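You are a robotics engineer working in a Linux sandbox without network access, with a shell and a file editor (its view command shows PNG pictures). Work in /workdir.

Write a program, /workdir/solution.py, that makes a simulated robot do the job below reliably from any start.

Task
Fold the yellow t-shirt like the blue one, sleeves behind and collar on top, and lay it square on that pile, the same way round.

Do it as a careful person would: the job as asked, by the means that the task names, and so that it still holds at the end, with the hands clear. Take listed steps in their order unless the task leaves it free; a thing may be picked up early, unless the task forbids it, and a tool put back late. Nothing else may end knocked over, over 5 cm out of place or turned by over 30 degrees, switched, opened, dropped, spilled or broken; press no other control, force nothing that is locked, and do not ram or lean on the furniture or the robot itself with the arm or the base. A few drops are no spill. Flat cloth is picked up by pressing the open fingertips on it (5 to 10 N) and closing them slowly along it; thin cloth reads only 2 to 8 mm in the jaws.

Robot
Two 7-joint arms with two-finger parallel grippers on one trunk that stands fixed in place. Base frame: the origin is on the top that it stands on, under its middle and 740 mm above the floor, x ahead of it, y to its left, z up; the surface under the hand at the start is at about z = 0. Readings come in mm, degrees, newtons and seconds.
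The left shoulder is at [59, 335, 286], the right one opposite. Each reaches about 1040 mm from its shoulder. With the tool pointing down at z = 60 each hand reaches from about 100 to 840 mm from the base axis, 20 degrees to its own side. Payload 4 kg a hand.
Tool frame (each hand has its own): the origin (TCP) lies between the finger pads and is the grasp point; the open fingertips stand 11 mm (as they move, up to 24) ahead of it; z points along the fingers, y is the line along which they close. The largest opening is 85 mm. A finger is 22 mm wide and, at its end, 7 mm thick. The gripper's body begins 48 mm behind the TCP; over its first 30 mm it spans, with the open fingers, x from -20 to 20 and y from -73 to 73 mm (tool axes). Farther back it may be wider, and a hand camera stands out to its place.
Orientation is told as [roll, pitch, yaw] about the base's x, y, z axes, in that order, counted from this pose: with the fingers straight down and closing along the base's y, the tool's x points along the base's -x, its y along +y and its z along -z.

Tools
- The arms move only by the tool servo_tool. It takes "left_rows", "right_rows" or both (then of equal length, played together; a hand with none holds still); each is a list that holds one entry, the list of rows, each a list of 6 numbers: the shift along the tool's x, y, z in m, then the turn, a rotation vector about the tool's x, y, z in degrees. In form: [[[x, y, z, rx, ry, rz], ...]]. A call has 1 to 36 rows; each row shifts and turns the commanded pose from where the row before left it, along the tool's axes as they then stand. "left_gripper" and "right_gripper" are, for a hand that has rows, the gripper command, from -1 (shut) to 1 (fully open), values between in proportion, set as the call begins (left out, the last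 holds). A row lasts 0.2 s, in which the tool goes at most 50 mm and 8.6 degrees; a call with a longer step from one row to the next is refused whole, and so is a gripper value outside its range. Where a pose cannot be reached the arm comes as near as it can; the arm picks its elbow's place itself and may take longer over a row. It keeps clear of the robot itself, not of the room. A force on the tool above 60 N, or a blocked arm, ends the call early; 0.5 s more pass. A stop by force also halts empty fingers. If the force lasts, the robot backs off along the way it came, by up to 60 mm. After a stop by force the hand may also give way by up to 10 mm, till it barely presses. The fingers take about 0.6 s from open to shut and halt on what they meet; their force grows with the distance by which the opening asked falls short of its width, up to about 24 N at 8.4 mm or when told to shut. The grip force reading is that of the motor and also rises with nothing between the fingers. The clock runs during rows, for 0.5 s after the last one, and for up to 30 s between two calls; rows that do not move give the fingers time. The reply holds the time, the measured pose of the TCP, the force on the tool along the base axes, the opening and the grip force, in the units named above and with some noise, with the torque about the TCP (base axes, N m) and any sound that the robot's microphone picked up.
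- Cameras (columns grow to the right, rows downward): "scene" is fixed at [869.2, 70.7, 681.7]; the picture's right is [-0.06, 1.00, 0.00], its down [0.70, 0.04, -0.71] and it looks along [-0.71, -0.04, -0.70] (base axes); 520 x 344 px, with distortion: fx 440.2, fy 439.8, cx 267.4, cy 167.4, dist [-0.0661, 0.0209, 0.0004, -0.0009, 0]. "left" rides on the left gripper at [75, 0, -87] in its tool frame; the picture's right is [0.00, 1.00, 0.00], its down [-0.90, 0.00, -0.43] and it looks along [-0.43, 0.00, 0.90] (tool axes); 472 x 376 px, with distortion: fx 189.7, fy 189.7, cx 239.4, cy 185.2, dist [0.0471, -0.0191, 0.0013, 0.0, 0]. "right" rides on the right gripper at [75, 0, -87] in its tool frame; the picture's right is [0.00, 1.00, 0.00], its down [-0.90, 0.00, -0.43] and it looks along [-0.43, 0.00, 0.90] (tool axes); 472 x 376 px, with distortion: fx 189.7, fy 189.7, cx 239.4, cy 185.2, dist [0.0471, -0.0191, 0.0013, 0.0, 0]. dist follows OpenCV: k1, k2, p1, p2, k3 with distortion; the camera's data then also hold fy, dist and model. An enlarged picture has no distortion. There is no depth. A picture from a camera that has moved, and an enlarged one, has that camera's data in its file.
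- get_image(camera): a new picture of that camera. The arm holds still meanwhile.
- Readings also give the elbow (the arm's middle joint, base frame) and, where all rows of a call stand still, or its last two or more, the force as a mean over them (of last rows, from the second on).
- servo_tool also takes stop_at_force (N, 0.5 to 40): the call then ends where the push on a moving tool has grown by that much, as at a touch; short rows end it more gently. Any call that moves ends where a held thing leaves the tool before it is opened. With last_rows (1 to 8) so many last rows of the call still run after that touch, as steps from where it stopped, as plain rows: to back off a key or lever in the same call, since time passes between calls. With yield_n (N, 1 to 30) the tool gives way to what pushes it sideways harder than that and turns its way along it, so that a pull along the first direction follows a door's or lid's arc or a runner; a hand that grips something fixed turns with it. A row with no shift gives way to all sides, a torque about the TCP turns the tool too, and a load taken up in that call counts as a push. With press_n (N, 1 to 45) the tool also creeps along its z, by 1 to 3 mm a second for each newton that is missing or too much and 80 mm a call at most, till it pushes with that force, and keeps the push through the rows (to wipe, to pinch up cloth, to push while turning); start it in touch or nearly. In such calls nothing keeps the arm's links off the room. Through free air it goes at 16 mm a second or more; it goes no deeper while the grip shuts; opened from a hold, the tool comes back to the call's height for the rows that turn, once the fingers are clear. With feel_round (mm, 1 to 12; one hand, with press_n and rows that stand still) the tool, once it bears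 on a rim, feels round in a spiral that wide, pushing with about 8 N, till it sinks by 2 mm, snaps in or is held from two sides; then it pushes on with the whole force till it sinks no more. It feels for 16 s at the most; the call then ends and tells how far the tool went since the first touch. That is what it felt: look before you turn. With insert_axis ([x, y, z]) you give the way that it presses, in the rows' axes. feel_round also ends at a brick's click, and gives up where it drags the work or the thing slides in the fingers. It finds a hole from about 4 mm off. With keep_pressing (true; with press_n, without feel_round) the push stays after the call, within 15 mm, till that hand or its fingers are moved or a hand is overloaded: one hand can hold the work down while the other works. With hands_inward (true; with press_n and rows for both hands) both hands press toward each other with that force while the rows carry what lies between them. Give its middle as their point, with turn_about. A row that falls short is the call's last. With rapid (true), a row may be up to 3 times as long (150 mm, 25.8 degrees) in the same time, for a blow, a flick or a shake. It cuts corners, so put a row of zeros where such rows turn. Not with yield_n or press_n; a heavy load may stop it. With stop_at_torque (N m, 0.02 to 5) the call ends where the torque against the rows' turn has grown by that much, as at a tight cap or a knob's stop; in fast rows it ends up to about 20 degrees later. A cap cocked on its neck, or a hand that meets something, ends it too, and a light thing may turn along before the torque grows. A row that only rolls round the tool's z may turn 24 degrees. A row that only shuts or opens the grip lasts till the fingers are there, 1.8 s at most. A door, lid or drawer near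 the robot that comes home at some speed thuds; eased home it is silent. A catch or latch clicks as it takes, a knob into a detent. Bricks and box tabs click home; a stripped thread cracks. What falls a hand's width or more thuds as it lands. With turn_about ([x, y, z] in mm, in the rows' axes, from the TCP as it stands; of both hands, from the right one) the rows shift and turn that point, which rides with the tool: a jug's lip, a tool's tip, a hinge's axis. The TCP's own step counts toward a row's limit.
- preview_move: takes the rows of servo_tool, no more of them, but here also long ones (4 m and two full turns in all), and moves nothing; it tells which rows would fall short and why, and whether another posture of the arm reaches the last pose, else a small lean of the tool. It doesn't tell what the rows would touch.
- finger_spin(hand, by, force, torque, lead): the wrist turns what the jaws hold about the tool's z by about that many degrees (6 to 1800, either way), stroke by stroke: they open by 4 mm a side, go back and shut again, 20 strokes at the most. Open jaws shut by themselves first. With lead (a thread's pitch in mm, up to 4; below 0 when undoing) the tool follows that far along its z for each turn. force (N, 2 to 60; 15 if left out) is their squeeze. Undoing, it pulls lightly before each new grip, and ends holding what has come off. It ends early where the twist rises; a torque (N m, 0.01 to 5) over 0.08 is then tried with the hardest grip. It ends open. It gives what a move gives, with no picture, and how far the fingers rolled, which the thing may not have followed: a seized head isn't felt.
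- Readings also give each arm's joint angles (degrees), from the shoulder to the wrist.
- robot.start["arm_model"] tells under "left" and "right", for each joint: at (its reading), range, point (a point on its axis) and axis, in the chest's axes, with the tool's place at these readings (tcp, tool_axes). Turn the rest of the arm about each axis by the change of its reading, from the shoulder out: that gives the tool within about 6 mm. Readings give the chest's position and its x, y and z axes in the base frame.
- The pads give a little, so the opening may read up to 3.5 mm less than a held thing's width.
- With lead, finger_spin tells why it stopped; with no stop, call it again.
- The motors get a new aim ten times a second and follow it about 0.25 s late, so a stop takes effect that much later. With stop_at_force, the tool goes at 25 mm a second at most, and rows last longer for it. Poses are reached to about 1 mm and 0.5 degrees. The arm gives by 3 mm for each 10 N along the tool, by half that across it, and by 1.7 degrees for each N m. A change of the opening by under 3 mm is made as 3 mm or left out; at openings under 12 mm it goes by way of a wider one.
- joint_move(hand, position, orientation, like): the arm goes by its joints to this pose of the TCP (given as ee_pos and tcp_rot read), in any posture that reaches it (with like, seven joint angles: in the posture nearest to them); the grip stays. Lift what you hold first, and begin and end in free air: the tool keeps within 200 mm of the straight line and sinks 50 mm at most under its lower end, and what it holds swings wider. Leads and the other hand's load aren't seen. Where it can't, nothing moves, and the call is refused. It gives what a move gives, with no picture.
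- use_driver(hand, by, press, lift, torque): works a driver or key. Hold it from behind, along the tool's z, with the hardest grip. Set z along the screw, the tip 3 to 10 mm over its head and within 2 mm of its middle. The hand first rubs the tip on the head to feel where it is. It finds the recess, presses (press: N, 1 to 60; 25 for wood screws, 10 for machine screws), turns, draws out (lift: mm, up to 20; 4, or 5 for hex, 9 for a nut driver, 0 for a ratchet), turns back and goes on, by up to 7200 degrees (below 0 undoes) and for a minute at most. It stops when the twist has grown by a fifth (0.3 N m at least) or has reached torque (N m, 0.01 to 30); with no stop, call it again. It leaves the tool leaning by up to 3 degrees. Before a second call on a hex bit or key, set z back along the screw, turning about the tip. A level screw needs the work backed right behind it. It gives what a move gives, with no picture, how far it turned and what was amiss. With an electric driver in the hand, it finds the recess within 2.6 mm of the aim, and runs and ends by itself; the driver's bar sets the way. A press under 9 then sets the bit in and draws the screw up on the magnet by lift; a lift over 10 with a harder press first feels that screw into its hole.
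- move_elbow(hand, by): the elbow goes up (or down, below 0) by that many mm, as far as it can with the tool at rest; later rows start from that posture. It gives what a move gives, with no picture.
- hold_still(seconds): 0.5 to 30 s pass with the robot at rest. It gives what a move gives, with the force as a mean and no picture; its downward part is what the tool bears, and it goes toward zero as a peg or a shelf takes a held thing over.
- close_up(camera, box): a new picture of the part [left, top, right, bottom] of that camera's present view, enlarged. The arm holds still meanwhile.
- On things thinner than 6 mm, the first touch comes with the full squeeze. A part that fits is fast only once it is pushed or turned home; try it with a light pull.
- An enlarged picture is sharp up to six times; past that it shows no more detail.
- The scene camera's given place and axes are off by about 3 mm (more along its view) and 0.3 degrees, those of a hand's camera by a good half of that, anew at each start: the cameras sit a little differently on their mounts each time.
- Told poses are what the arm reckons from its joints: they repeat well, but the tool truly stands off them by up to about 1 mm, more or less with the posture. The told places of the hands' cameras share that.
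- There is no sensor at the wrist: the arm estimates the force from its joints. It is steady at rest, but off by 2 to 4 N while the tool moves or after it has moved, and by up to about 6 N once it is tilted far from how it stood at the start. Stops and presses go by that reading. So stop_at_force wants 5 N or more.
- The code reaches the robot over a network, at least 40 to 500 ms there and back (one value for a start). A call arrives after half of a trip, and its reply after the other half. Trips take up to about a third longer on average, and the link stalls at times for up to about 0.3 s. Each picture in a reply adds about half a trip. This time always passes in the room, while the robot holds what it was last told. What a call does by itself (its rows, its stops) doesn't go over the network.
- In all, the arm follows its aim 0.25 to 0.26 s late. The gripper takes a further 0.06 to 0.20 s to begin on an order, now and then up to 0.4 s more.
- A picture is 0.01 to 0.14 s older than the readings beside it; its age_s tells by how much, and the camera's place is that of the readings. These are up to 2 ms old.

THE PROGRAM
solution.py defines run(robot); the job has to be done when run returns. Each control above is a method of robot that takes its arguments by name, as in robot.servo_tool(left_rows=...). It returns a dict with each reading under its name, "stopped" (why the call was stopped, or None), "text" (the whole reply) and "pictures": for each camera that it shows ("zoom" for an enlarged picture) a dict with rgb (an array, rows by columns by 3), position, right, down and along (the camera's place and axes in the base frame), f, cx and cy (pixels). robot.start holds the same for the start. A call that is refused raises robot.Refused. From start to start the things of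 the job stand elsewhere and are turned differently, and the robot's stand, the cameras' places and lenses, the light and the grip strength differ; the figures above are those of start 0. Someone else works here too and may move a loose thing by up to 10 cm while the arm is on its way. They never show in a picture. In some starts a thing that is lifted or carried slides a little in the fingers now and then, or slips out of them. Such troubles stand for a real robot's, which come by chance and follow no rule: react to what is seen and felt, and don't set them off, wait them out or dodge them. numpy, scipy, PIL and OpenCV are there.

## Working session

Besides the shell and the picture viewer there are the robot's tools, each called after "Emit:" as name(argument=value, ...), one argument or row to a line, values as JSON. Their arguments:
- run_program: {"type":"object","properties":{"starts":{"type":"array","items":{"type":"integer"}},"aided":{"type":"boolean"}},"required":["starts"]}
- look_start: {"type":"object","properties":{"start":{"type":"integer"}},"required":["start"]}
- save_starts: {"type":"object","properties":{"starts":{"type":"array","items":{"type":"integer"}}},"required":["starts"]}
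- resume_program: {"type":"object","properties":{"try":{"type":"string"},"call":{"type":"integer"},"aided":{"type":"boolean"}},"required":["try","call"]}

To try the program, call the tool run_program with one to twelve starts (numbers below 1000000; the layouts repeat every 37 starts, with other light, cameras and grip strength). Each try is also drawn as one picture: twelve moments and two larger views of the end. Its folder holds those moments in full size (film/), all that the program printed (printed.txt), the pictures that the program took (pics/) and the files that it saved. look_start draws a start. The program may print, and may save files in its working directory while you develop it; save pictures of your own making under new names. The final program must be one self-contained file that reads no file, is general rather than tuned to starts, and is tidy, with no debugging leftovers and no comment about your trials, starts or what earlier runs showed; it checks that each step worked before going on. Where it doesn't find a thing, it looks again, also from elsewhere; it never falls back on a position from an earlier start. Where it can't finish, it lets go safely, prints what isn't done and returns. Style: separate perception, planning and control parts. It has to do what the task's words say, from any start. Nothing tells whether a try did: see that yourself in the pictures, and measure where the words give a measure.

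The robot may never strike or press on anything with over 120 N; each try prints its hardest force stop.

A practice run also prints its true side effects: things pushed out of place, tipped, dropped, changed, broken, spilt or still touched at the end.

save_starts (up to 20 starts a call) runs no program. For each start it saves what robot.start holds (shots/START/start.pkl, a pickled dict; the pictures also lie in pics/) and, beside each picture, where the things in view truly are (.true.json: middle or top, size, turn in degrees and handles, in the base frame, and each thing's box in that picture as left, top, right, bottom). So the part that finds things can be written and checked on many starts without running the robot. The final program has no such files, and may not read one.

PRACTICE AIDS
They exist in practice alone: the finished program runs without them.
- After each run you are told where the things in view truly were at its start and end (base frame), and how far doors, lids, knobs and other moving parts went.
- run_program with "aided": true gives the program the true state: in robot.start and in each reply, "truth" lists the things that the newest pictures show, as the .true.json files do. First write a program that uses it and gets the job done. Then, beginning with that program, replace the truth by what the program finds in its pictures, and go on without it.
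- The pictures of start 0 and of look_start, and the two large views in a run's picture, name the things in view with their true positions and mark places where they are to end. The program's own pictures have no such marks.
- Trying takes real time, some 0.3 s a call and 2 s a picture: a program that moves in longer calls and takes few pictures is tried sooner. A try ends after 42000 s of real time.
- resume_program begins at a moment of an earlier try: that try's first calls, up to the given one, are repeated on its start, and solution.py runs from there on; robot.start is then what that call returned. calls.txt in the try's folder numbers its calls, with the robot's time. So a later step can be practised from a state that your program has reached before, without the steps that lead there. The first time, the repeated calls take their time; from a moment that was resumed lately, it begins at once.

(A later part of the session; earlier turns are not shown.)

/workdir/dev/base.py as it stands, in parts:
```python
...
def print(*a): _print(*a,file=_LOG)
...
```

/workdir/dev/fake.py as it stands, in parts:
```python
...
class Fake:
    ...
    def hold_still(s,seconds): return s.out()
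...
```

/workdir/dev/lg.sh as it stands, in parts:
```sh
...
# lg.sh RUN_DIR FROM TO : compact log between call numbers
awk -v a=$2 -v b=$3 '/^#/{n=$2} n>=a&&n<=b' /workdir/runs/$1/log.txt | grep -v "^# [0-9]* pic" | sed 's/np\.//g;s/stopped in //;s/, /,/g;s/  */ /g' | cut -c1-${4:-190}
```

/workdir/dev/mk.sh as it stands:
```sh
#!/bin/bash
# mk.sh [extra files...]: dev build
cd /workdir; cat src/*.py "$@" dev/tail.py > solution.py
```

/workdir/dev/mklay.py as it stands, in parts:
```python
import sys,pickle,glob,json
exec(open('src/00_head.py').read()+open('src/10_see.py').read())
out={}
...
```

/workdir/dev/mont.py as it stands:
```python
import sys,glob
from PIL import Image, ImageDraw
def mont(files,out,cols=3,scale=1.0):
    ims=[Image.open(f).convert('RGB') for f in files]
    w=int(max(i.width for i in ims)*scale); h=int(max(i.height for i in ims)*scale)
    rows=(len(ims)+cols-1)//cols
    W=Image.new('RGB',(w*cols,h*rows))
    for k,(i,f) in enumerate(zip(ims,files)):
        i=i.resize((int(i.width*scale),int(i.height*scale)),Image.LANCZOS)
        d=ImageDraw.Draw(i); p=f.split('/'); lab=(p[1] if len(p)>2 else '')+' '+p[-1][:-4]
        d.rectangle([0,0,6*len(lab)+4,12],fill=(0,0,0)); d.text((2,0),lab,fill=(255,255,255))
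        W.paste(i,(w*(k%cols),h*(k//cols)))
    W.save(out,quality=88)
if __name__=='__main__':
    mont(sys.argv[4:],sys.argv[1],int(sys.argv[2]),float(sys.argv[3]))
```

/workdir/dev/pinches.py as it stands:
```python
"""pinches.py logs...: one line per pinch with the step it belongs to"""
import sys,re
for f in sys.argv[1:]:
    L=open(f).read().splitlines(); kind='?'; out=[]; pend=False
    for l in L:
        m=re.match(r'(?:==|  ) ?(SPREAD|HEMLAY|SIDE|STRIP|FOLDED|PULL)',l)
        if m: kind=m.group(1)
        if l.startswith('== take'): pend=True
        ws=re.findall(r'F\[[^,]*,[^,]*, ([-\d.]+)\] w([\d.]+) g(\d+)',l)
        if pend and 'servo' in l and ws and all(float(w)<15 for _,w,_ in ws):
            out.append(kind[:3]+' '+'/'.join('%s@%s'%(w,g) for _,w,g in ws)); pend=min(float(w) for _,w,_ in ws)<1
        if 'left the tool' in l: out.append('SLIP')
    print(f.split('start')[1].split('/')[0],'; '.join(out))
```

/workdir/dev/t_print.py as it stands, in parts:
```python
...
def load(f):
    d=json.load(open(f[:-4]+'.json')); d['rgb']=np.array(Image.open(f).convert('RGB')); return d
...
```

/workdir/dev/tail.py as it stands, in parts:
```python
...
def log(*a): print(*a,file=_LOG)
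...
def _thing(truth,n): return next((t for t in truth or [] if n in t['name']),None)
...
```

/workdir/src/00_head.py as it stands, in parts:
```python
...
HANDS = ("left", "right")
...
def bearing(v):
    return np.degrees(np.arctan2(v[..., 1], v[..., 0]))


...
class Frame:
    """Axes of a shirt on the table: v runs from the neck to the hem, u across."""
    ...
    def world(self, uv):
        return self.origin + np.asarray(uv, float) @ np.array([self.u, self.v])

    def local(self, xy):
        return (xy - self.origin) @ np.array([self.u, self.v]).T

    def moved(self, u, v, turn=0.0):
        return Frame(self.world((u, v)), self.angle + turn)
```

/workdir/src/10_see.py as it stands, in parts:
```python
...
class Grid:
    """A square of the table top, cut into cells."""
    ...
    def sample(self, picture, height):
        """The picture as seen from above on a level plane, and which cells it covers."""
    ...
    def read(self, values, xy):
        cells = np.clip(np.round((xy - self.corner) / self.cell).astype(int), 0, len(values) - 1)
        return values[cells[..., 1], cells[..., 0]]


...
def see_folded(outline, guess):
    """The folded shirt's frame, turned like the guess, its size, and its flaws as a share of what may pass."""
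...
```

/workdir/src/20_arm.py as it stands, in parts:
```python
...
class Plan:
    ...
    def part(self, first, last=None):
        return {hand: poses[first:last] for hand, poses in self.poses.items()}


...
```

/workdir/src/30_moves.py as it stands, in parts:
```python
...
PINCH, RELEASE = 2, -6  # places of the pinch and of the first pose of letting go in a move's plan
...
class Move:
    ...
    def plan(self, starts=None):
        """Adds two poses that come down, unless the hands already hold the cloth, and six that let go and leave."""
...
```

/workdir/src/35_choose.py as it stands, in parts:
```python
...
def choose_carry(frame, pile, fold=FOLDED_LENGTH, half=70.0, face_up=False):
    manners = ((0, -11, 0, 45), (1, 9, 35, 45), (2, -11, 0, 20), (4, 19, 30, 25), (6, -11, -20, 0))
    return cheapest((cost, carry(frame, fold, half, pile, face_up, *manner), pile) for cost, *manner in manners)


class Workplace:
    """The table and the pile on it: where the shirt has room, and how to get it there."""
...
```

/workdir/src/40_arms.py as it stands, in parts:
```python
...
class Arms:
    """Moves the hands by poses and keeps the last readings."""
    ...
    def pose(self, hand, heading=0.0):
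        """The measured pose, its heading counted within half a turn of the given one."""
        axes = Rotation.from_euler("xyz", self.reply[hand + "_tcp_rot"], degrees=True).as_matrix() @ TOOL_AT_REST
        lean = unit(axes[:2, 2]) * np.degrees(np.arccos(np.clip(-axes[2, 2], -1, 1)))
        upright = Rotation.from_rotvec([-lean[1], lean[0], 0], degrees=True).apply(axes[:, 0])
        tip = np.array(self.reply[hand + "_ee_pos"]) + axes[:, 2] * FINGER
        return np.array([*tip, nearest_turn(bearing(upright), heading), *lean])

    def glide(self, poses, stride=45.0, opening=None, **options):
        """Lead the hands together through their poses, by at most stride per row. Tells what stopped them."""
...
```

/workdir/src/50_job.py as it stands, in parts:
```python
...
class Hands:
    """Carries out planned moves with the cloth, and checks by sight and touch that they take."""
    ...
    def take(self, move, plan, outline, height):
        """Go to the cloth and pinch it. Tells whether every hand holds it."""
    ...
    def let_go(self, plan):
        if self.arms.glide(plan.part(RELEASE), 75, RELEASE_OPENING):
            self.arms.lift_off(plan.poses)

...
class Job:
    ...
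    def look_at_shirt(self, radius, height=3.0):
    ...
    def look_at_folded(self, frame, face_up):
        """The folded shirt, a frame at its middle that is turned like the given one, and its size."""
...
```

Emit:
run_program(
  starts=[2073,2074,2077,2079,2083,2086,2087,2094,2100,2103,2106,2072],
  aided=true,
)

```text
start 2073: the program ran to its end; ended at 341 s after 136 calls; force stops 0; side effects: none; picture: runs/022_start2073/film.png
truly, at the start (base frame, mm): yellow t-shirt middle [290.0, -111.0, 31.0], its own corners (two of the hem, then the upper outer ends) [[322.0, -117.0, 2.0], [300.0, -96.0, 1.0], [271.0, -6.0, 1.0], [258.0, -211.0, 2.0]], the middle of its top edge [239.0, -119.0, 2.0], 21% lying open; folded blue t-shirt middle [532.0, 50.0, 31.0], turned 31.0 degrees; folded red t-shirt middle [535.0, 63.0, 10.0], turned 29.0 degrees
truly, at the end (base frame, mm): yellow t-shirt middle [316.0, -109.0, 9.0], its own corners (two of the hem, then the upper outer ends) [[162.0, -142.0, 2.0], [210.0, 0.0, 2.0], [327.0, -134.0, 20.0], [320.0, -302.0, 1.0]], the middle of its top edge [502.0, -146.0, 15.0], 61% lying open; folded blue t-shirt middle [532.0, 50.0, 31.0], turned 31.0 degrees; folded red t-shirt middle [535.0, 63.0, 10.0], turned 29.0 degrees
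Beginning again: the folded shirt is not the right way round
dev limit

start 2074: the program ran to its end; ended at 312 s after 123 calls; force stops 0; side effects: none; picture: runs/022_start2074/film.png
truly, at the start (base frame, mm): yellow t-shirt middle [257.0, -110.0, 31.0], its own corners (two of the hem, then the upper outer ends) [[281.0, -88.0, 2.0], [252.0, -93.0, 1.0], [162.0, -61.0, 1.0], [316.0, -196.0, 2.0]], the middle of its top edge [231.0, -155.0, 2.0], 21% lying open
truly, at the end (base frame, mm): yellow t-shirt middle [297.0, 308.0, 58.0], its own corners (two of the hem, then the upper outer ends) [[196.0, 282.0, 43.0], [246.0, 376.0, 46.0], [297.0, 362.0, 61.0], [245.0, 358.0, 60.0]], the middle of its top edge [173.0, 339.0, 42.0], 28% lying open; folded blue t-shirt middle [285.0, 308.0, 31.0], turned 75.0 degrees; folded red t-shirt middle [278.0, 319.0, 10.0], turned 72.0 degrees
The yellow shirt lies folded on the pile.

start 2077: the program ran to its end; ended at 304 s after 121 calls; force stops 0; side effects: none; picture: runs/022_start2077/film.png
truly, at the start (base frame, mm): yellow t-shirt middle [272.0, -130.0, 31.0], its own corners (two of the hem, then the upper outer ends) [[302.0, -141.0, 2.0], [284.0, -117.0, 1.0], [270.0, -23.0, 1.0], [223.0, -222.0, 2.0]], the middle of its top edge [219.0, -129.0, 2.0], 21% lying open; folded blue t-shirt middle [521.0, 77.0, 31.0], turned 14.0 degrees; folded red t-shirt middle [525.0, 84.0, 10.0], turned 12.0 degrees
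truly, at the end (base frame, mm): yellow t-shirt middle [529.0, 65.0, 56.0], its own corners (two of the hem, then the upper outer ends) [[467.0, 119.0, 46.0], [576.0, 163.0, 43.0], [517.0, 84.0, 46.0], [475.0, 96.0, 53.0]], the middle of its top edge [487.0, 174.0, 43.0], 28% lying open
The yellow shirt lies folded on the pile.

start 2079: the program ran to its end; ended at 290 s after 104 calls; force stops 0; side effects: none; picture: runs/022_start2079/film.png
truly, at the start (base frame, mm): yellow t-shirt middle [288.0, -134.0, 31.0], its own corners (two of the hem, then the upper outer ends) [[309.0, -159.0, 2.0], [305.0, -129.0, 1.0], [336.0, -40.0, 1.0], [201.0, -194.0, 2.0]], the middle of its top edge [242.0, -109.0, 2.0], 21% lying open; folded blue t-shirt middle [518.0, 11.0, 31.0], turned 54.0 degrees; folded red t-shirt middle [509.0, 21.0, 10.0], turned 51.0 degrees
truly, at the end (base frame, mm): yellow t-shirt middle [534.0, 5.0, 56.0], its own corners (two of the hem, then the upper outer ends) [[451.0, 25.0, 46.0], [510.0, 91.0, 48.0], [546.0, 53.0, 58.0], [476.0, -22.0, 65.0]], the middle of its top edge [433.0, 83.0, 43.0], 28% lying open
The yellow shirt lies folded on the pile.

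start 2083: the program ran to its end; ended at 304 s after 98 calls; force stops 0; side effects: none; picture: runs/022_start2083/film.png
truly, at the start (base frame, mm): yellow t-shirt middle [315.0, 33.0, 31.0], its own corners (two of the hem, then the upper outer ends) [[347.0, 36.0, 2.0], [321.0, 50.0, 1.0], [267.0, 128.0, 1.0], [312.0, -71.0, 2.0]], the middle of its top edge [268.0, 12.0, 2.0], 21% lying open; folded blue t-shirt middle [276.0, 425.0, 31.0], turned 86.0 degrees; folded red t-shirt middle [266.0, 438.0, 10.0], turned 83.0 degrees
truly, at the end (base frame, mm): yellow t-shirt middle [293.0, 426.0, 59.0], its own corners (two of the hem, then the upper outer ends) [[217.0, 423.0, 47.0], [225.0, 478.0, 46.0], [269.0, 412.0, 54.0], [242.0, 373.0, 58.0]], the middle of its top edge [169.0, 423.0, 43.0], 26% lying open; folded blue t-shirt middle [276.0, 425.0, 31.0], turned 86.0 degrees
The yellow shirt lies folded on the pile.

start 2086: the program ran to its end; ended at 298 s after 97 calls; force stops 0; side effects: none; picture: runs/022_start2086/film.png
truly, at the start (base frame, mm): yellow t-shirt middle [80.0, -134.0, 31.0], its own corners (two of the hem, then the upper outer ends) [[61.0, -160.0, 2.0], [89.0, -149.0, 1.0], [183.0, -162.0, 1.0], [5.0, -61.0, 2.0]], the middle of its top edge [96.0, -84.0, 2.0], 21% lying open; folded blue t-shirt middle [372.0, -454.0, 31.0], turned -16.0 degrees; folded red t-shirt middle [384.0, -449.0, 10.0], turned -18.0 degrees
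truly, at the end (base frame, mm): yellow t-shirt middle [367.0, -481.0, 58.0], its own corners (two of the hem, then the upper outer ends) [[330.0, -420.0, 46.0], [454.0, -422.0, 43.0], [361.0, -442.0, 53.0], [322.0, -457.0, 66.0]], the middle of its top edge [371.0, -351.0, 43.0], 29% lying open; folded blue t-shirt middle [372.0, -454.0, 31.0], turned -16.0 degrees; folded red t-shirt middle [384.0, -449.0, 10.0], turned -18.0 degrees
The yellow shirt lies folded on the pile.

start 2087: the program ran to its end; ended at 344 s after 113 calls; force stops 0; side effects: child tee is still touched; picture: runs/022_start2087/film.png
truly, at the start (base frame, mm): yellow t-shirt middle [300.0, -208.0, 31.0], its own corners (two of the hem, then the upper outer ends) [[319.0, -233.0, 2.0], [317.0, -203.0, 1.0], [354.0, -116.0, 1.0], [210.0, -262.0, 2.0]], the middle of its top edge [256.0, -180.0, 2.0], 21% lying open; folded blue t-shirt middle [498.0, 50.0, 31.0], turned 42.0 degrees; folded red t-shirt middle [499.0, 65.0, 10.0], turned 40.0 degrees
truly, at the end (base frame, mm): yellow t-shirt middle [231.0, -191.0, 10.0], its own corners (two of the hem, then the upper outer ends) [[314.0, -348.0, 2.0], [68.0, -166.0, 12.0], [148.0, -36.0, 1.0], [343.0, -270.0, 1.0]], the middle of its top edge [299.0, -96.0, 3.0], 49% lying open; red pot lid middle [267.0, -281.0, -394.0], turned 28.0 degrees; folded blue t-shirt middle [498.0, 50.0, 31.0], turned 42.0 degrees; folded red t-shirt middle [499.0, 65.0, 10.0], turned 40.0 degrees
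A move was broken off: fell short
A move was broken off: fell short
A move was broken off: fell short
dev limit

start 2094: the program ran to its end; ended at 322 s after 119 calls; force stops 0; side effects: none; picture: runs/022_start2094/film.png
truly, at the start (base frame, mm): yellow t-shirt middle [313.0, 6.0, 31.0], its own corners (two of the hem, then the upper outer ends) [[346.0, 7.0, 2.0], [320.0, 22.0, 1.0], [271.0, 104.0, 1.0], [304.0, -98.0, 2.0]], the middle of its top edge [265.0, -13.0, 2.0], 21% lying open; folded blue t-shirt middle [310.0, 393.0, 31.0], turned 90.0 degrees
truly, at the end (base frame, mm): yellow t-shirt middle [329.0, 390.0, 59.0], its own corners (two of the hem, then the upper outer ends) [[255.0, 331.0, 46.0], [248.0, 439.0, 46.0], [295.0, 451.0, 70.0], [291.0, 414.0, 73.0]], the middle of its top edge [200.0, 391.0, 43.0], 28% lying open; folded blue t-shirt middle [310.0, 393.0, 31.0], turned 90.0 degrees; folded red t-shirt middle [300.0, 403.0, 10.0], turned 87.0 degrees
The yellow shirt lies folded on the pile.

start 2100: the program ran to its end; ended at 265 s after 104 calls; force stops 0; side effects: none; picture: runs/022_start2100/film.png
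truly, at the start (base frame, mm): yellow t-shirt middle [307.0, 14.0, 31.0], its own corners (two of the hem, then the upper outer ends) [[337.0, 27.0, 2.0], [307.0, 32.0, 1.0], [232.0, 90.0, 1.0], [336.0, -87.0, 2.0]], the middle of its top edge [268.0, -21.0, 2.0], 20% lying open; folded blue t-shirt middle [277.0, 368.0, 31.0], turned 91.0 degrees; folded red t-shirt middle [266.0, 376.0, 10.0], turned 89.0 degrees
truly, at the end (base frame, mm): yellow t-shirt middle [285.0, 373.0, 56.0], its own corners (two of the hem, then the upper outer ends) [[221.0, 352.0, 45.0], [225.0, 475.0, 36.0], [236.0, 431.0, 50.0], [232.0, 302.0, 57.0]], the middle of its top edge [158.0, 360.0, 35.0], 30% lying open; folded blue t-shirt middle [277.0, 368.0, 31.0], turned 91.0 degrees; folded red t-shirt middle [266.0, 376.0, 10.0], turned 89.0 degrees
The yellow shirt lies folded on the pile.

start 2103: the program ran to its end; ended at 341 s after 131 calls; force stops 0; side effects: child tee is still touched; picture: runs/022_start2103/film.png
truly, at the start (base frame, mm): yellow t-shirt middle [358.0, -167.0, 31.0], its own corners (two of the hem, then the upper outer ends) [[388.0, -178.0, 2.0], [370.0, -154.0, 1.0], [357.0, -60.0, 1.0], [309.0, -259.0, 2.0]], the middle of its top edge [306.0, -165.0, 2.0], 21% lying open; folded blue t-shirt middle [534.0, 82.0, 31.0], turned 34.0 degrees; folded red t-shirt middle [537.0, 97.0, 10.0], turned 31.0 degrees
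truly, at the end (base frame, mm): yellow t-shirt middle [548.0, 77.0, 54.0], its own corners (two of the hem, then the upper outer ends) [[489.0, 98.0, 44.0], [585.0, 200.0, 27.0], [537.0, 97.0, 55.0], [448.0, 46.0, 56.0]], the middle of its top edge [469.0, 184.0, 38.0], 30% lying open; folded blue t-shirt middle [534.0, 82.0, 31.0], turned 34.0 degrees; folded red t-shirt middle [537.0, 97.0, 10.0], turned 31.0 degrees
Beginning again: the folded shirt is not square
dev limit

start 2106: the program ran to its end; ended at 341 s after 120 calls; force stops 0; side effects: none; picture: runs/022_start2106/film.png
truly, at the start (base frame, mm): yellow t-shirt middle [291.0, 42.0, 31.0], its own corners (two of the hem, then the upper outer ends) [[323.0, 45.0, 2.0], [296.0, 58.0, 1.0], [241.0, 136.0, 1.0], [290.0, -63.0, 2.0]], the middle of its top edge [244.0, 19.0, 2.0], 21% lying open; folded blue t-shirt middle [307.0, 367.0, 31.0], turned 80.0 degrees; folded red t-shirt middle [299.0, 381.0, 10.0], turned 77.0 degrees
truly, at the end (base frame, mm): yellow t-shirt middle [273.0, -35.0, 4.0], its own corners (two of the hem, then the upper outer ends) [[421.0, -234.0, 2.0], [132.0, -256.0, 8.0], [123.0, 66.0, 1.0], [418.0, 60.0, 1.0]], the middle of its top edge [270.0, 167.0, 2.0], 93% lying open; folded blue t-shirt middle [307.0, 367.0, 31.0], turned 80.0 degrees; folded red t-shirt middle [299.0, 381.0, 10.0], turned 77.0 degrees
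dev limit

start 2072: the program ran to its end; ended at 252 s after 97 calls; force stops 0; side effects: none; picture: runs/022_start2072/film.png
truly, at the start (base frame, mm): yellow t-shirt middle [473.0, 36.0, 31.0], its own corners (two of the hem, then the upper outer ends) [[505.0, 41.0, 2.0], [478.0, 53.0, 1.0], [419.0, 128.0, 1.0], [476.0, -69.0, 2.0]], the middle of its top edge [427.0, 11.0, 2.0], 21% lying open; folded blue t-shirt middle [540.0, 350.0, 31.0], turned 64.0 degrees; folded red t-shirt middle [536.0, 356.0, 10.0], turned 61.0 degrees
truly, at the end (base frame, mm): yellow t-shirt middle [552.0, 353.0, 58.0], its own corners (two of the hem, then the upper outer ends) [[456.0, 338.0, 49.0], [514.0, 450.0, 48.0], [549.0, 386.0, 59.0], [478.0, 331.0, 61.0]], the middle of its top edge [446.0, 412.0, 43.0], 27% lying open; folded blue t-shirt middle [540.0, 350.0, 31.0], turned 64.0 degrees
The yellow shirt lies folded on the pile.
```

```bash
cd /workdir && python dev/pinches.py runs/022*/log.txt && cat > dev/sum.py <<'E'
"""sum.py RUN_PREFIX: short summary per start, and montage of the last two looks"""
import sys,re,glob,pickle,numpy as np,cv2
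exec(open('src/00_head.py').read()+open('src/10_see.py').read())
tiles=[]
for d in sorted(glob.glob('runs/%s_start*'%sys.argv[1])):
    L=open(d+'/log.txt').read(); s=d.split('start')[1]
    steps=''.join({'SPREAD':'S','HEMLAY':'H','PULL':'P','SIDE':'s','STRIP':'h','FOLDED':'F','MOVED':'m'}[m] for m in re.findall(r'^(?:==| ) (SPREAD|HEMLAY|PULL|SIDE|STRIP|FOLDED|MOVED)',L,re.M))
    F=re.findall(r'FOLDED \([^,]*,[^,]*,([^)]*)\) \[(.*?)\] flaw (\S+) rel \[(.*?)\]',L); P=re.findall(r'PILE \(.*,(.*)\)',L)
    print(s,'L%d'%(int(s)%37),steps,'flaws',' '.join(re.findall(r'^  flaw (\S+)',L,re.M)[-3:]),'|',*['%s f%s'%('x'.join(z.replace('.','').split()),f) for a,z,f,r in F[-2:]],F and '('+','.join(F[-1][3].split())+') %.1f'%((float(F[-1][0])-float(P[-1] if P[-1] else 0)+180)%360-180),re.findall(r'END real (\d+)',L))
    ks=sorted(glob.glob(d+'/k*_look.pkl')); on=[k for k in ks if pickle.load(open(k,'rb'))['h']>40]
    if on:
        k=pickle.load(open(on[-1],'rb')); B=[t for t in k['truth'] or [] if 'blue' in t['name']]
        p=re.findall(r'PILE \((.*),(.*),(.*)\)',L)[-1]; Pf=Frame(np.array(p[:2],float),float(p[2]))
        g=Grid((0,0),1,1); u,v=np.meshgrid(np.arange(-150,150,1.),np.arange(-160,160,1.)); g.points=Pf.world(np.stack([u,v],-1))
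        rgb,_=g.sample(k['p'],57); im=np.ascontiguousarray(np.clip(rgb*215/np.percentile(rgb,98),0,255).astype('u1')[...,::-1])
        cv2.rectangle(im,(150-94,160-118),(150+94,160+110),(255,0,0),1); cv2.putText(im,s,(2,14),0,.5,(255,255,255)); tiles.append(im)
if tiles:
    n=min(len(tiles),6)
    while len(tiles)%n: tiles.append(tiles[0]*0)
    cv2.imwrite('tmp/a.png',np.vstack([np.hstack(tiles[i:i+n]) for i in range(0,len(tiles),n)]))
E
python dev/sum.py 022
```

```text
2072 SPR 4.0@37/3.5@37; HEM 2.9@36/2.0@37; SID 2.0@37/5.5@5; SID 2.4@37/4.0@37; STR 3.5@36/5.3@8; FOL 5.5@36/5.5@36
2073 SPR 3.6@38/3.3@38; HEM 3.6@14/2.4@40; SID 3.6@39/2.7@38; SID 2.7@39/2.4@39; STR 2.4@39/2.4@38; FOL 7.2@38/6.0@39; PUL 0.0@32; PUL 2.1@39; SPR 2.7@38/3.3@39
2074 SPR 5.6@6/5.6@3; HEM 3.6@34/2.8@35; HEM 2.4@35/2.8@35; SID 3.2@35/2.4@35; SID 2.4@34/3.6@35; STR 2.0@35/3.2@35; FOL 6.8@35/6.0@35
2077 SPR 7.5@8/4.3@3; HEM 2.0@22/2.0@22; SID 2.0@22/3.5@22; SID 6.4@4/6.7@3; STR 2.9@22/2.9@22; FOL 6.7@22/8.1@21; FOL 0.0@15/5.5@22; FOL 0.0@16/6.7@22
2079 SPR 6.4@8/5.3@5; HEM 2.0@39/2.0@39; SID 6.4@4/3.3@39; SID 3.5@38/2.4@39; STR 2.9@39/2.9@39; FOL 6.4@39/5.5@39
2083 SPR 6.4@17/6.8@2; HEM 2.4@24/3.5@24; SID 2.9@24/3.5@24; SID 3.3@24/4.0@24; STR 3.3@24/3.5@24; FOL 7.3@24/6.8@21
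2086 SPR 6.5@7/3.5@35; HEM 1.9@35/4.1@13; SID 2.7@34/4.9@4; SID 2.4@35/2.4@34; STR 2.7@35/2.7@35; FOL 7.3@35/4.3@35
2087 SPR 4.8@29/4.4@4; HEM 3.2@29/1.5@29; SPR 3.6@28/5.3@3; SPR 5.6@29/4.1@29; HEM 1.5@28/1.5@29; HEM 1.5@29/2.0@29; SPR 7.7@6/3.6@28
2094 SPR 8.0@7/4.6@10; HEM 2.3@36/3.0@36; HEM 1.9@36/2.3@36; SID 1.9@36/3.0@36; SID 3.0@36/2.7@36; STR 2.3@36/2.7@36; FOL 6.8@36/5.7@36
2100 SPR 5.2@17/3.6@26; HEM 2.4@26/3.2@25; SID 2.8@26/2.4@26; SID 2.4@26/3.6@26; STR 2.8@25/2.8@26; FOL 6.4@26/5.2@18
2103 SPR 6.6@11/4.3@14; HEM 2.0@40/2.3@41; SID 3.5@10/2.7@41; SID 2.3@41/2.3@41; STR 2.3@41/2.7@41; FOL 4.3@40/6.2@41; PUL 0.0@33; PUL 0.8@40; PUL 1.6@40
2106 SPR 3.2@43/3.2@42; HEM 2.3@42/2.8@43; HEM 2.1@43/2.3@42; HEM 2.3@43/2.8@43; HEM 2.8@43/2.8@43; SPR 3.2@43/3.2@43; HEM 2.8@42/2.1@43
2072 L0 SHsshFF flaws 0.70 0.57 0.68 | 178x215 f0.58 177x221 f0.52 (11.7,-4.5) -0.3 ['1574']
2073 L1 SHsshFFPS flaws 0.77 0.86 0.75 | 168x210 f0.89 168x226 f0.88 (1.9,2.) -2.6 ['2527']
2074 L2 SHHssmshFF flaws 0.58 0.59 0.60 | 168x218 f0.86 182x228 f0.44 (-1.,-4.8) 0.8 ['1940']
2077 L5 SHmHsshFFF flaws 0.79 0.34 0.81 | 181x237 f0.59 187x228 f0.59 (-7.5,1.3) 1.3 ['2157']
2079 L7 SHsshFF flaws 0.81 0.77 0.58 | 179x220 f0.43 182x235 f0.41 (6.3,1.4) -3.5 ['1848']
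2083 L11 SHsshFF flaws 0.95 0.62 0.61 | 170x221 f0.79 173x230 f0.68 (5.4,2.6) -1.5 ['1978']
2086 L14 SHsshFF flaws 0.74 0.42 0.49 | 180x220 f0.39 186x228 f0.67 (3.6,1.6) 3.8 ['1891']
2087 L15 SHSSHHS flaws  | [] ['2864']
2094 L22 SHHsshFF flaws 0.67 0.49 0.45 | 172x212 f0.73 181x225 f0.44 (-8.2,-2.6) 1.1 ['2172']
2100 L28 SHssmshFF flaws 0.79 0.85 0.83 | 170x224 f0.79 193x231 f0.70 (8.7,-4.3) -0.1 ['1882']
2103 L31 SHsshFFPP flaws 0.95 0.60 0.56 | 179x218 f0.78 193x233 f1.06 (14.3,-2.1) -1.9 ['2304']
2106 L34 SHHHHSH flaws 0.78 0.80 0.78 | [] ['1971']
```

View /workdir/tmp/a.png

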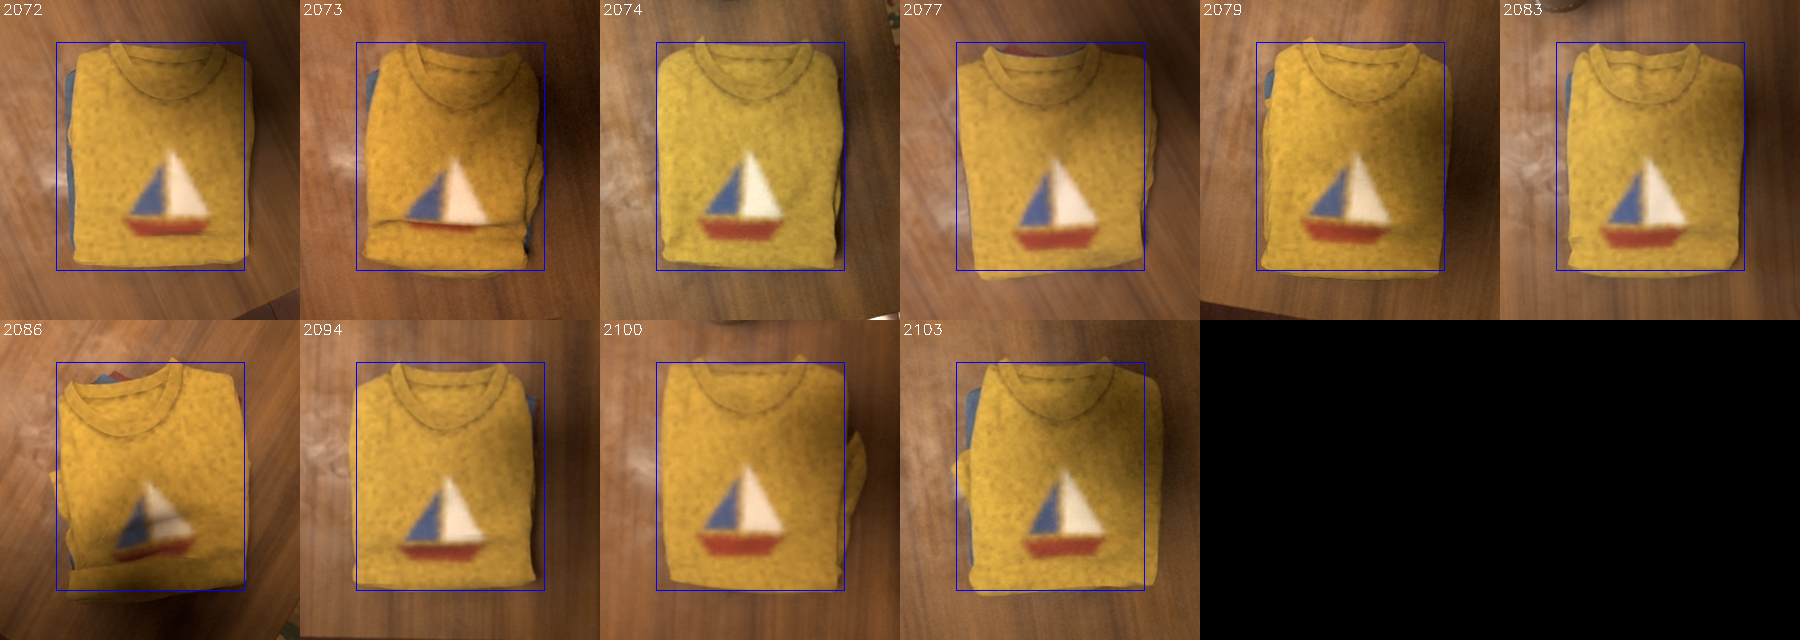

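```bash
cd /workdir
grep -v '^#' runs/022_start2106/log.txt | cut -c1-150 | head -24; echo; grep -n 'short\|== \|REFUSED' runs/022_start2087/log.txt | cut -c1-420; grep -n 'MOVED\|REFUSED' runs/022*/log.txt | cut -c1-200
```

```text
  PILE (308,368,351.1)
  TABLE [[498, 540], [-40, 521], [-40, -409], [498, -419]]
  FRAMES 26s [('13.1', '(475,-195,160.0)'), ('13.4', '(487,-135,160.0)'), ('14.7', '(225,91,285.0)')]
  SHIRT k01 (29770, True, 229, 0)
  HEM None
== SPREAD [[241.0, 141.0], [360.0, -34.0]] cost 0.3 plan 0.9 (292,87,260.0)
== take cost 0.9 {'left': [237, 147, 3, -56, -10, 14], 'right': [360, -33, 0, -56, -1, 1]}
  SHIRT k02 (89126, True, 753, 283)
  HEM [[460.0, 14.0], [166.0, 61.0]]
== HEMLAY 2s up True cost 22.7 plan 3.0 (251,206,275.0) rest None
== take cost 3.0 {'left': [453, 11, 0, -189, 0, 0], 'right': [164, 57, 3, -9, -18, 3]}
  SHIRT k03 (142871, False, 0, 1176)
  SHIRT k04 (141297, True, 0, 1221)
  MATCH (249,179,274.8) 6.0 15.7 [188. 194.]
  flaw 0.60
  HEM [[142.0, -268.0], [436.0, -235.0]]
== HEMLAY 1s up False cost 23.0 plan 3.2 (251,206,275.0) rest None
== take cost 3.2 {'right': [140, -264, 6, 6, -34, -4], 'left': [429, -232, 0, 6, 0, 0]}
  SHIRT k05 (142458, True, 0, 1083)
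  MATCH (235,188,276.6) 5.4 49.7 [-238.  102.]
  flaw 0.78
  HEM [[137.0, -260.0], [437.0, -230.0]]
== HEMLAY 2s up False cost 22.8 plan 3.1 (251,206,275.0) rest None
== take cost 3.1 {'right': [135, -256, 6, 6, -34, -3], 'left': [430, -227, 0, -174, 0, 0]}

17:== SPREAD [[353.0, -112.0], [267.0, -309.0]] cost 1.9 plan 2.2 (210,-270,55.0)
18:== take cost 2.2 {'left': [353, -112, 0, -114, 0, -1], 'right': [264, -315, 3, -114, -8, -18]}
35:== HEMLAY 0s up False cost 16.3 plan 5.6 (395,-383,125.0) rest None
36:== take cost 5.6 {'left': [115, -92, 0, -45, 0, 0], 'right': [307, -287, 3, 135, -13, 13]}
44:# 36 servo 75s t 111.7  l[370, -85, 239] F[-0.2, -0.3, 0.4] w3.2 g30 r[126, -261, 244] F[1.1, 0.7, 1.9] w1.5 g29 row 28 (row 28: the arm would meet the robot's body; short by 8.0 mm and 0.0 degrees)
54:== SPREAD [[86.0, -22.0], [287.0, -291.0]] cost 0.8 plan 0.8 (210,-270,55.0)
55:== take cost 0.8 {'left': [86, -22, 0, -53, 0, 0], 'right': [283, -285, 3, -53, -10, 13]}
72:== SPREAD [[187.0, 71.0], [314.0, -330.0]] cost 0.9 plan 1.0 (210,-270,55.0)
73:== take cost 1.0 {'left': [185, 77, 3, -72, -5, 17], 'right': [312, -326, 2, -72, -3, 10]}
90:== HEMLAY 1s up False cost 16.6 plan 5.8 (395,-383,125.0) rest None
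91:== take cost 5.8 {'left': [72, -163, 0, -34, 0, 0], 'right': [320, -332, 3, 146, -15, 10]}
99:# 82 servo 151s t 245.4  l[369, -85, 238] F[-0.9, 1.2, 0.9] w1.5 g28 r[131, -269, 251] F[3.5, 0.8, 4.0] w1.5 g28 row 30 (row 30: the arm would meet the robot's body; short by 19.0 mm and 1.0 degrees)
109:== HEMLAY 1s up False cost 16.6 plan 5.8 (395,-383,125.0) rest None
110:== take cost 5.8 {'left': [70, -174, 0, -35, 0, 0], 'right': [315, -343, 3, 145, -15, 10]}
118:# 98 servo 137s t 299.6  l[349, -56, 196] F[0.3, -0.6, 0.1] w1.5 g29 r[122, -255, 238] F[1.2, -0.1, 0.7] w2.0 g29 row 31 (row 31: the arm would meet the robot's body; short by 53.0 mm and 3.0 degrees)
128:== SPREAD [[79.0, -172.0], [314.0, -350.0]] cost 0.8 plan 0.8 (210,-270,55.0)
129:== take cost 0.8 {'left': [73, -167, 3, -37, -14, 11], 'right': [312, -348, 1, -37, -5, 4]}
runs/022_start2074/log.txt:100:  MOVED? k07
runs/022_start2077/log.txt:41:  MOVED? k03
runs/022_start2079/log.txt:92:  REFUSED joint_move left it found no way there; nothing moved
runs/022_start2079/log.txt:95:  REFUSED joint_move left it found no way there; nothing moved
runs/022_start2100/log.txt:76:  MOVED? k05
```

```bash
cd /workdir && grep -n -B3 -A12 'STRIP' runs/022_start2100/log.txt | cut -c1-170 | head -60; grep -n 'TABLE\|PILE' runs/022_start2100/log.txt; sed -n '60,90p' runs/022_start2100/calls.txt | cut -c1-110
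```

```text
95-  SHIRT k07 (70660, True, 0, 0)
96-  MATCH (281,-297,81.2) 9.9 20.1 [ 90. 438.]
97-  flaw 0.83
98:  STRIP [ -6.  72. 436.   0.]
99-== take cost 2.2 {'right': [417, 116, 5, -9, -27, 4], 'left': [277, 138, 1, -9, -8, 1]}
100-# 73 joint 3s t 196.5  r[434, 114, 191] F[-1.5, 0.0, 0.0] w28.4 g0
101-# 74 joint 2s t 200.2  l[284, 136, 193] F[-2.8, 0.0, -0.7] w28.4 g0
102-# 75 pic right {'top_z': 33.0, 'lies_open': 0.48, 'own_corners': [[315.0, 121.0, 30.0], [376.0, 123.0, 13.0], [345.0, -187.0, 18.0], [235.0, -204.0, 13.0]], 'neck': [
103-# 76 pic left {'top_z': 33.0, 'lies_open': 0.48, 'own_corners': [[315.0, 121.0, 30.0], [376.0, 123.0, 13.0], [345.0, -187.0, 18.0], [235.0, -204.0, 13.0]], 'neck': [2
104-# 77 servo 1s t 201.8  l[280, 138, 55] F[-2.4, 0.1, 0.5] w34.4 g0 r[428, 115, 56] F[-0.5, 0.0, -0.3] w34.4 g0
105-# 78 servo 7s t 203.0  l[280, 136, 28] F[-1.7, -0.3, 8.3] w35.2 g1 r[427, 115, 28] F[-0.3, -0.6, 4.1] w34.8 g0
106-# 79 servo 26s t 205.0  l[281, 136, 29] F[-1.2, -1.0, 10.7] w2.8 g25 r[428, 116, 28] F[-0.5, -0.7, 4.8] w2.8 g26
107-# 80 servo 76s t 208.8  l[217, -244, 48] F[-0.4, -0.3, 1.8] w2.8 g26 r[368, -269, 42] F[-1.4, -0.5, 0.8] w2.4 g25
108-# 81 servo 24s t 210.9  l[207, -263, 218] F[-0.7, 1.5, 0.0] w27.6 g0 r[373, -293, 215] F[1.3, -1.1, -1.2] w28.4 g0
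109-# 82 joint 3s t 215.4  l[215, 359, 399] F[-2.1, -1.4, 0.6] w27.6 g0
110-# 83 joint 4s t 220.2  r[380, -520, 324] F[-0.5, -0.8, -0.4] w28.4 g0
9:  PILE (282,369,2.4)
10:  TABLE [[502, 540], [-40, 521], [-40, -409], [502, -419]]
112:  PILE (281,369,2.7)
60 166.4 s get_image
61 166.5 s close_up
62 171.0 s joint_move
63 173.9 s joint_move
64 175.1 s servo_tool
65 176.1 s servo_tool
66 178.3 s servo_tool
67 180.6 s servo_tool
68 183.0 s servo_tool
69 188.2 s joint_move
70 191.7 s joint_move
71 191.7 s get_image
72 191.8 s close_up
73 196.5 s joint_move
74 200.2 s joint_move
75 200.3 s get_image
76 200.4 s get_image
77 201.8 s servo_tool
78 203.0 s servo_tool
79 205.0 s servo_tool
80 208.8 s servo_tool
81 210.9 s servo_tool
82 215.4 s joint_move
83 220.2 s joint_move
84 220.3 s get_image
85 220.4 s close_up
86 223.6 s joint_move
87 227.0 s joint_move
88 227.1 s get_image
89 227.2 s close_up
90 232.6 s joint_move
```

```bash
cd /workdir && cat > dev/res.py <<'E'


def job_at(robot, table, pile):
    arms=Arms(robot); job=Job(arms); job.table=np.array(table,float)
    Workplace.find_folding_frames=lambda s:[]
    job.hands,job.workplace=Hands(arms,job.table),Workplace(job.table,Frame(np.array(pile[:2],float),pile[2]))
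    return job
def hang_state(job,tag,cam='scene',save=False):
    a=job.arms; p=a.robot.get_image(camera=cam); y=_thing(p.get('truth'),'yellow')
    if save: cv2.imwrite('x_%s.png'%tag,p['pictures'][cam]['rgb'][...,::-1])
    l,r=(a.pose(h)[:3] for h in HANDS); F=Frame((l+r)[:2]/2,bearing((l-r)[:2])-90)
    if y: print(tag,'t %.1f'%p.get('clock',0),'h %.0f'%l[2],[[*F.local(np.array(c[:2])).round().astype(int).tolist(),int(c[2])] for c in y['own_corners'][:2]+[y['neck']]])
def on_pile_report(job,pile):
    job.place=pile.origin; s=job.look_at_shirt(190,57); F,size,flaw=see_folded(s.outline,pile); y=_thing(SPY.truth,'yellow')
    print('size',size.round(),'flaw %.2f'%flaw,'rel',pile.local(F.origin).round(),'%.1f'%((F.angle-pile.angle+180)%360-180),'top',y['top_z'],[[*pile.local(np.array(c[:2])).round().astype(int).tolist(),int(c[2])] for c in y['own_corners'][:2]+[y['neck']]])
E
cat > dev/x2.py <<'E'
def run(robot):
    job=job_at(robot,[[502,540],[-40,521],[-40,-409],[502,-419]],(281,369,2.7)); a=job.arms; pile=job.workplace.pile
    frame=Frame(np.array([281.,-297]),81.2).moved(0,120); job.place=frame.origin
    shirt,frame,size=job.look_at_folded(frame,False)
    c=choose_carry(frame.moved(0,-size[1]/2),pile,size[1],size[0]/2-20,False)
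    assert job.hands.take(c.move,c.plan,shirt.outline,15)
    hang_state(job,'pinch')
    n=len(c.plan.poses['left'])+RELEASE
    a.glide(c.plan.part(PINCH+1,PINCH+3),40); hang_state(job,'lift2',save=True)
    a.glide(c.plan.part(PINCH+3,PINCH+4),120); hang_state(job,'hang0',save=True); hang_state(job,'hang1'); robot.hold_still(seconds=1); hang_state(job,'hang2',save=True)
    a.glide(c.plan.part(PINCH+4,PINCH+8),40); hang_state(job,'over',save=True)
    for i in range(PINCH+8,n):
        a.glide(c.plan.part(i,i+1),40); hang_state(job,'lay%d'%i,save=True)
    job.hands.let_go(c.plan); on_pile_report(job,pile)
E
dev/mk.sh dev/res.py dev/x2.py
```

```text
(no output)
```

Emit:
resume_program(
  try="runs/022_start2100",
  call=81,
  aided=true,
)

```text
start 2100: the program ran to its end; ended at 264 s after 36 calls; force stops 0; side effects: none; picture: runs/023_start2100/film.png
truly, at the start (base frame, mm): yellow t-shirt middle [307.0, 14.0, 31.0], its own corners (two of the hem, then the upper outer ends) [[337.0, 27.0, 2.0], [307.0, 32.0, 1.0], [232.0, 90.0, 1.0], [336.0, -87.0, 2.0]], the middle of its top edge [268.0, -21.0, 2.0], 20% lying open; folded blue t-shirt middle [277.0, 368.0, 31.0], turned 91.0 degrees; folded red t-shirt middle [266.0, 376.0, 10.0], turned 89.0 degrees
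truly, at the end (base frame, mm): yellow t-shirt middle [285.0, 370.0, 56.0], its own corners (two of the hem, then the upper outer ends) [[235.0, 359.0, 47.0], [223.0, 444.0, 47.0], [250.0, 426.0, 53.0], [228.0, 310.0, 42.0]], the middle of its top edge [157.0, 361.0, 31.0], 30% lying open; folded blue t-shirt middle [277.0, 368.0, 31.0], turned 91.0 degrees; folded red t-shirt middle [266.0, 376.0, 10.0], turned 89.0 degrees
pinch t 0.0 h 9 [[-13, 165, 17], [38, 174, 20], [-6, 199, 2]]
lift2 t 0.0 h 181 [[-11, 28, 10], [50, 34, 12], [-4, 56, 2]]
hang0 t 0.0 h 270 [[-8, 31, 94], [69, 30, 97], [-4, 24, 51]]
hang1 t 0.0 h 270 [[-4, 19, 93], [74, 11, 97], [2, -15, 48]]
hang2 t 0.0 h 270 [[-5, 12, 93], [73, 17, 97], [1, -24, 49]]
over t 0.0 h 294 [[-6, 6, 111], [67, 2, 113], [-4, -31, 75]]
lay10 t 0.0 h 248 [[-7, 14, 67], [66, 6, 68], [-4, -19, 29]]
lay11 t 0.0 h 231 [[-9, 21, 50], [64, 15, 50], [-5, -52, 16]]
lay12 t 0.0 h 169 [[-7, -62, 44], [81, -65, 49], [-3, -136, 6]]
lay13 t 0.0 h 104 [[-7, -122, 49], [80, -121, 48], [-1, -195, 15]]
lay14 t 0.0 h 60 [[-8, -135, 47], [79, -143, 47], [-2, -215, 33]]
size [186. 227.] flaw 0.42 rel [ 3. -6.] -0.9 top 80.0 [[-8, -46, 47], [78, -54, 47], [-2, -124, 31]]
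```

```bash
cd /workdir && python dev/mont.py tmp/a.png 3 1 runs/023_start2100/x_lift2.png runs/023_start2100/x_hang0.png runs/023_start2100/x_hang2.png runs/023_start2100/x_over.png runs/023_start2100/x_lay1[1-4].png
```

```text
(no output)
```

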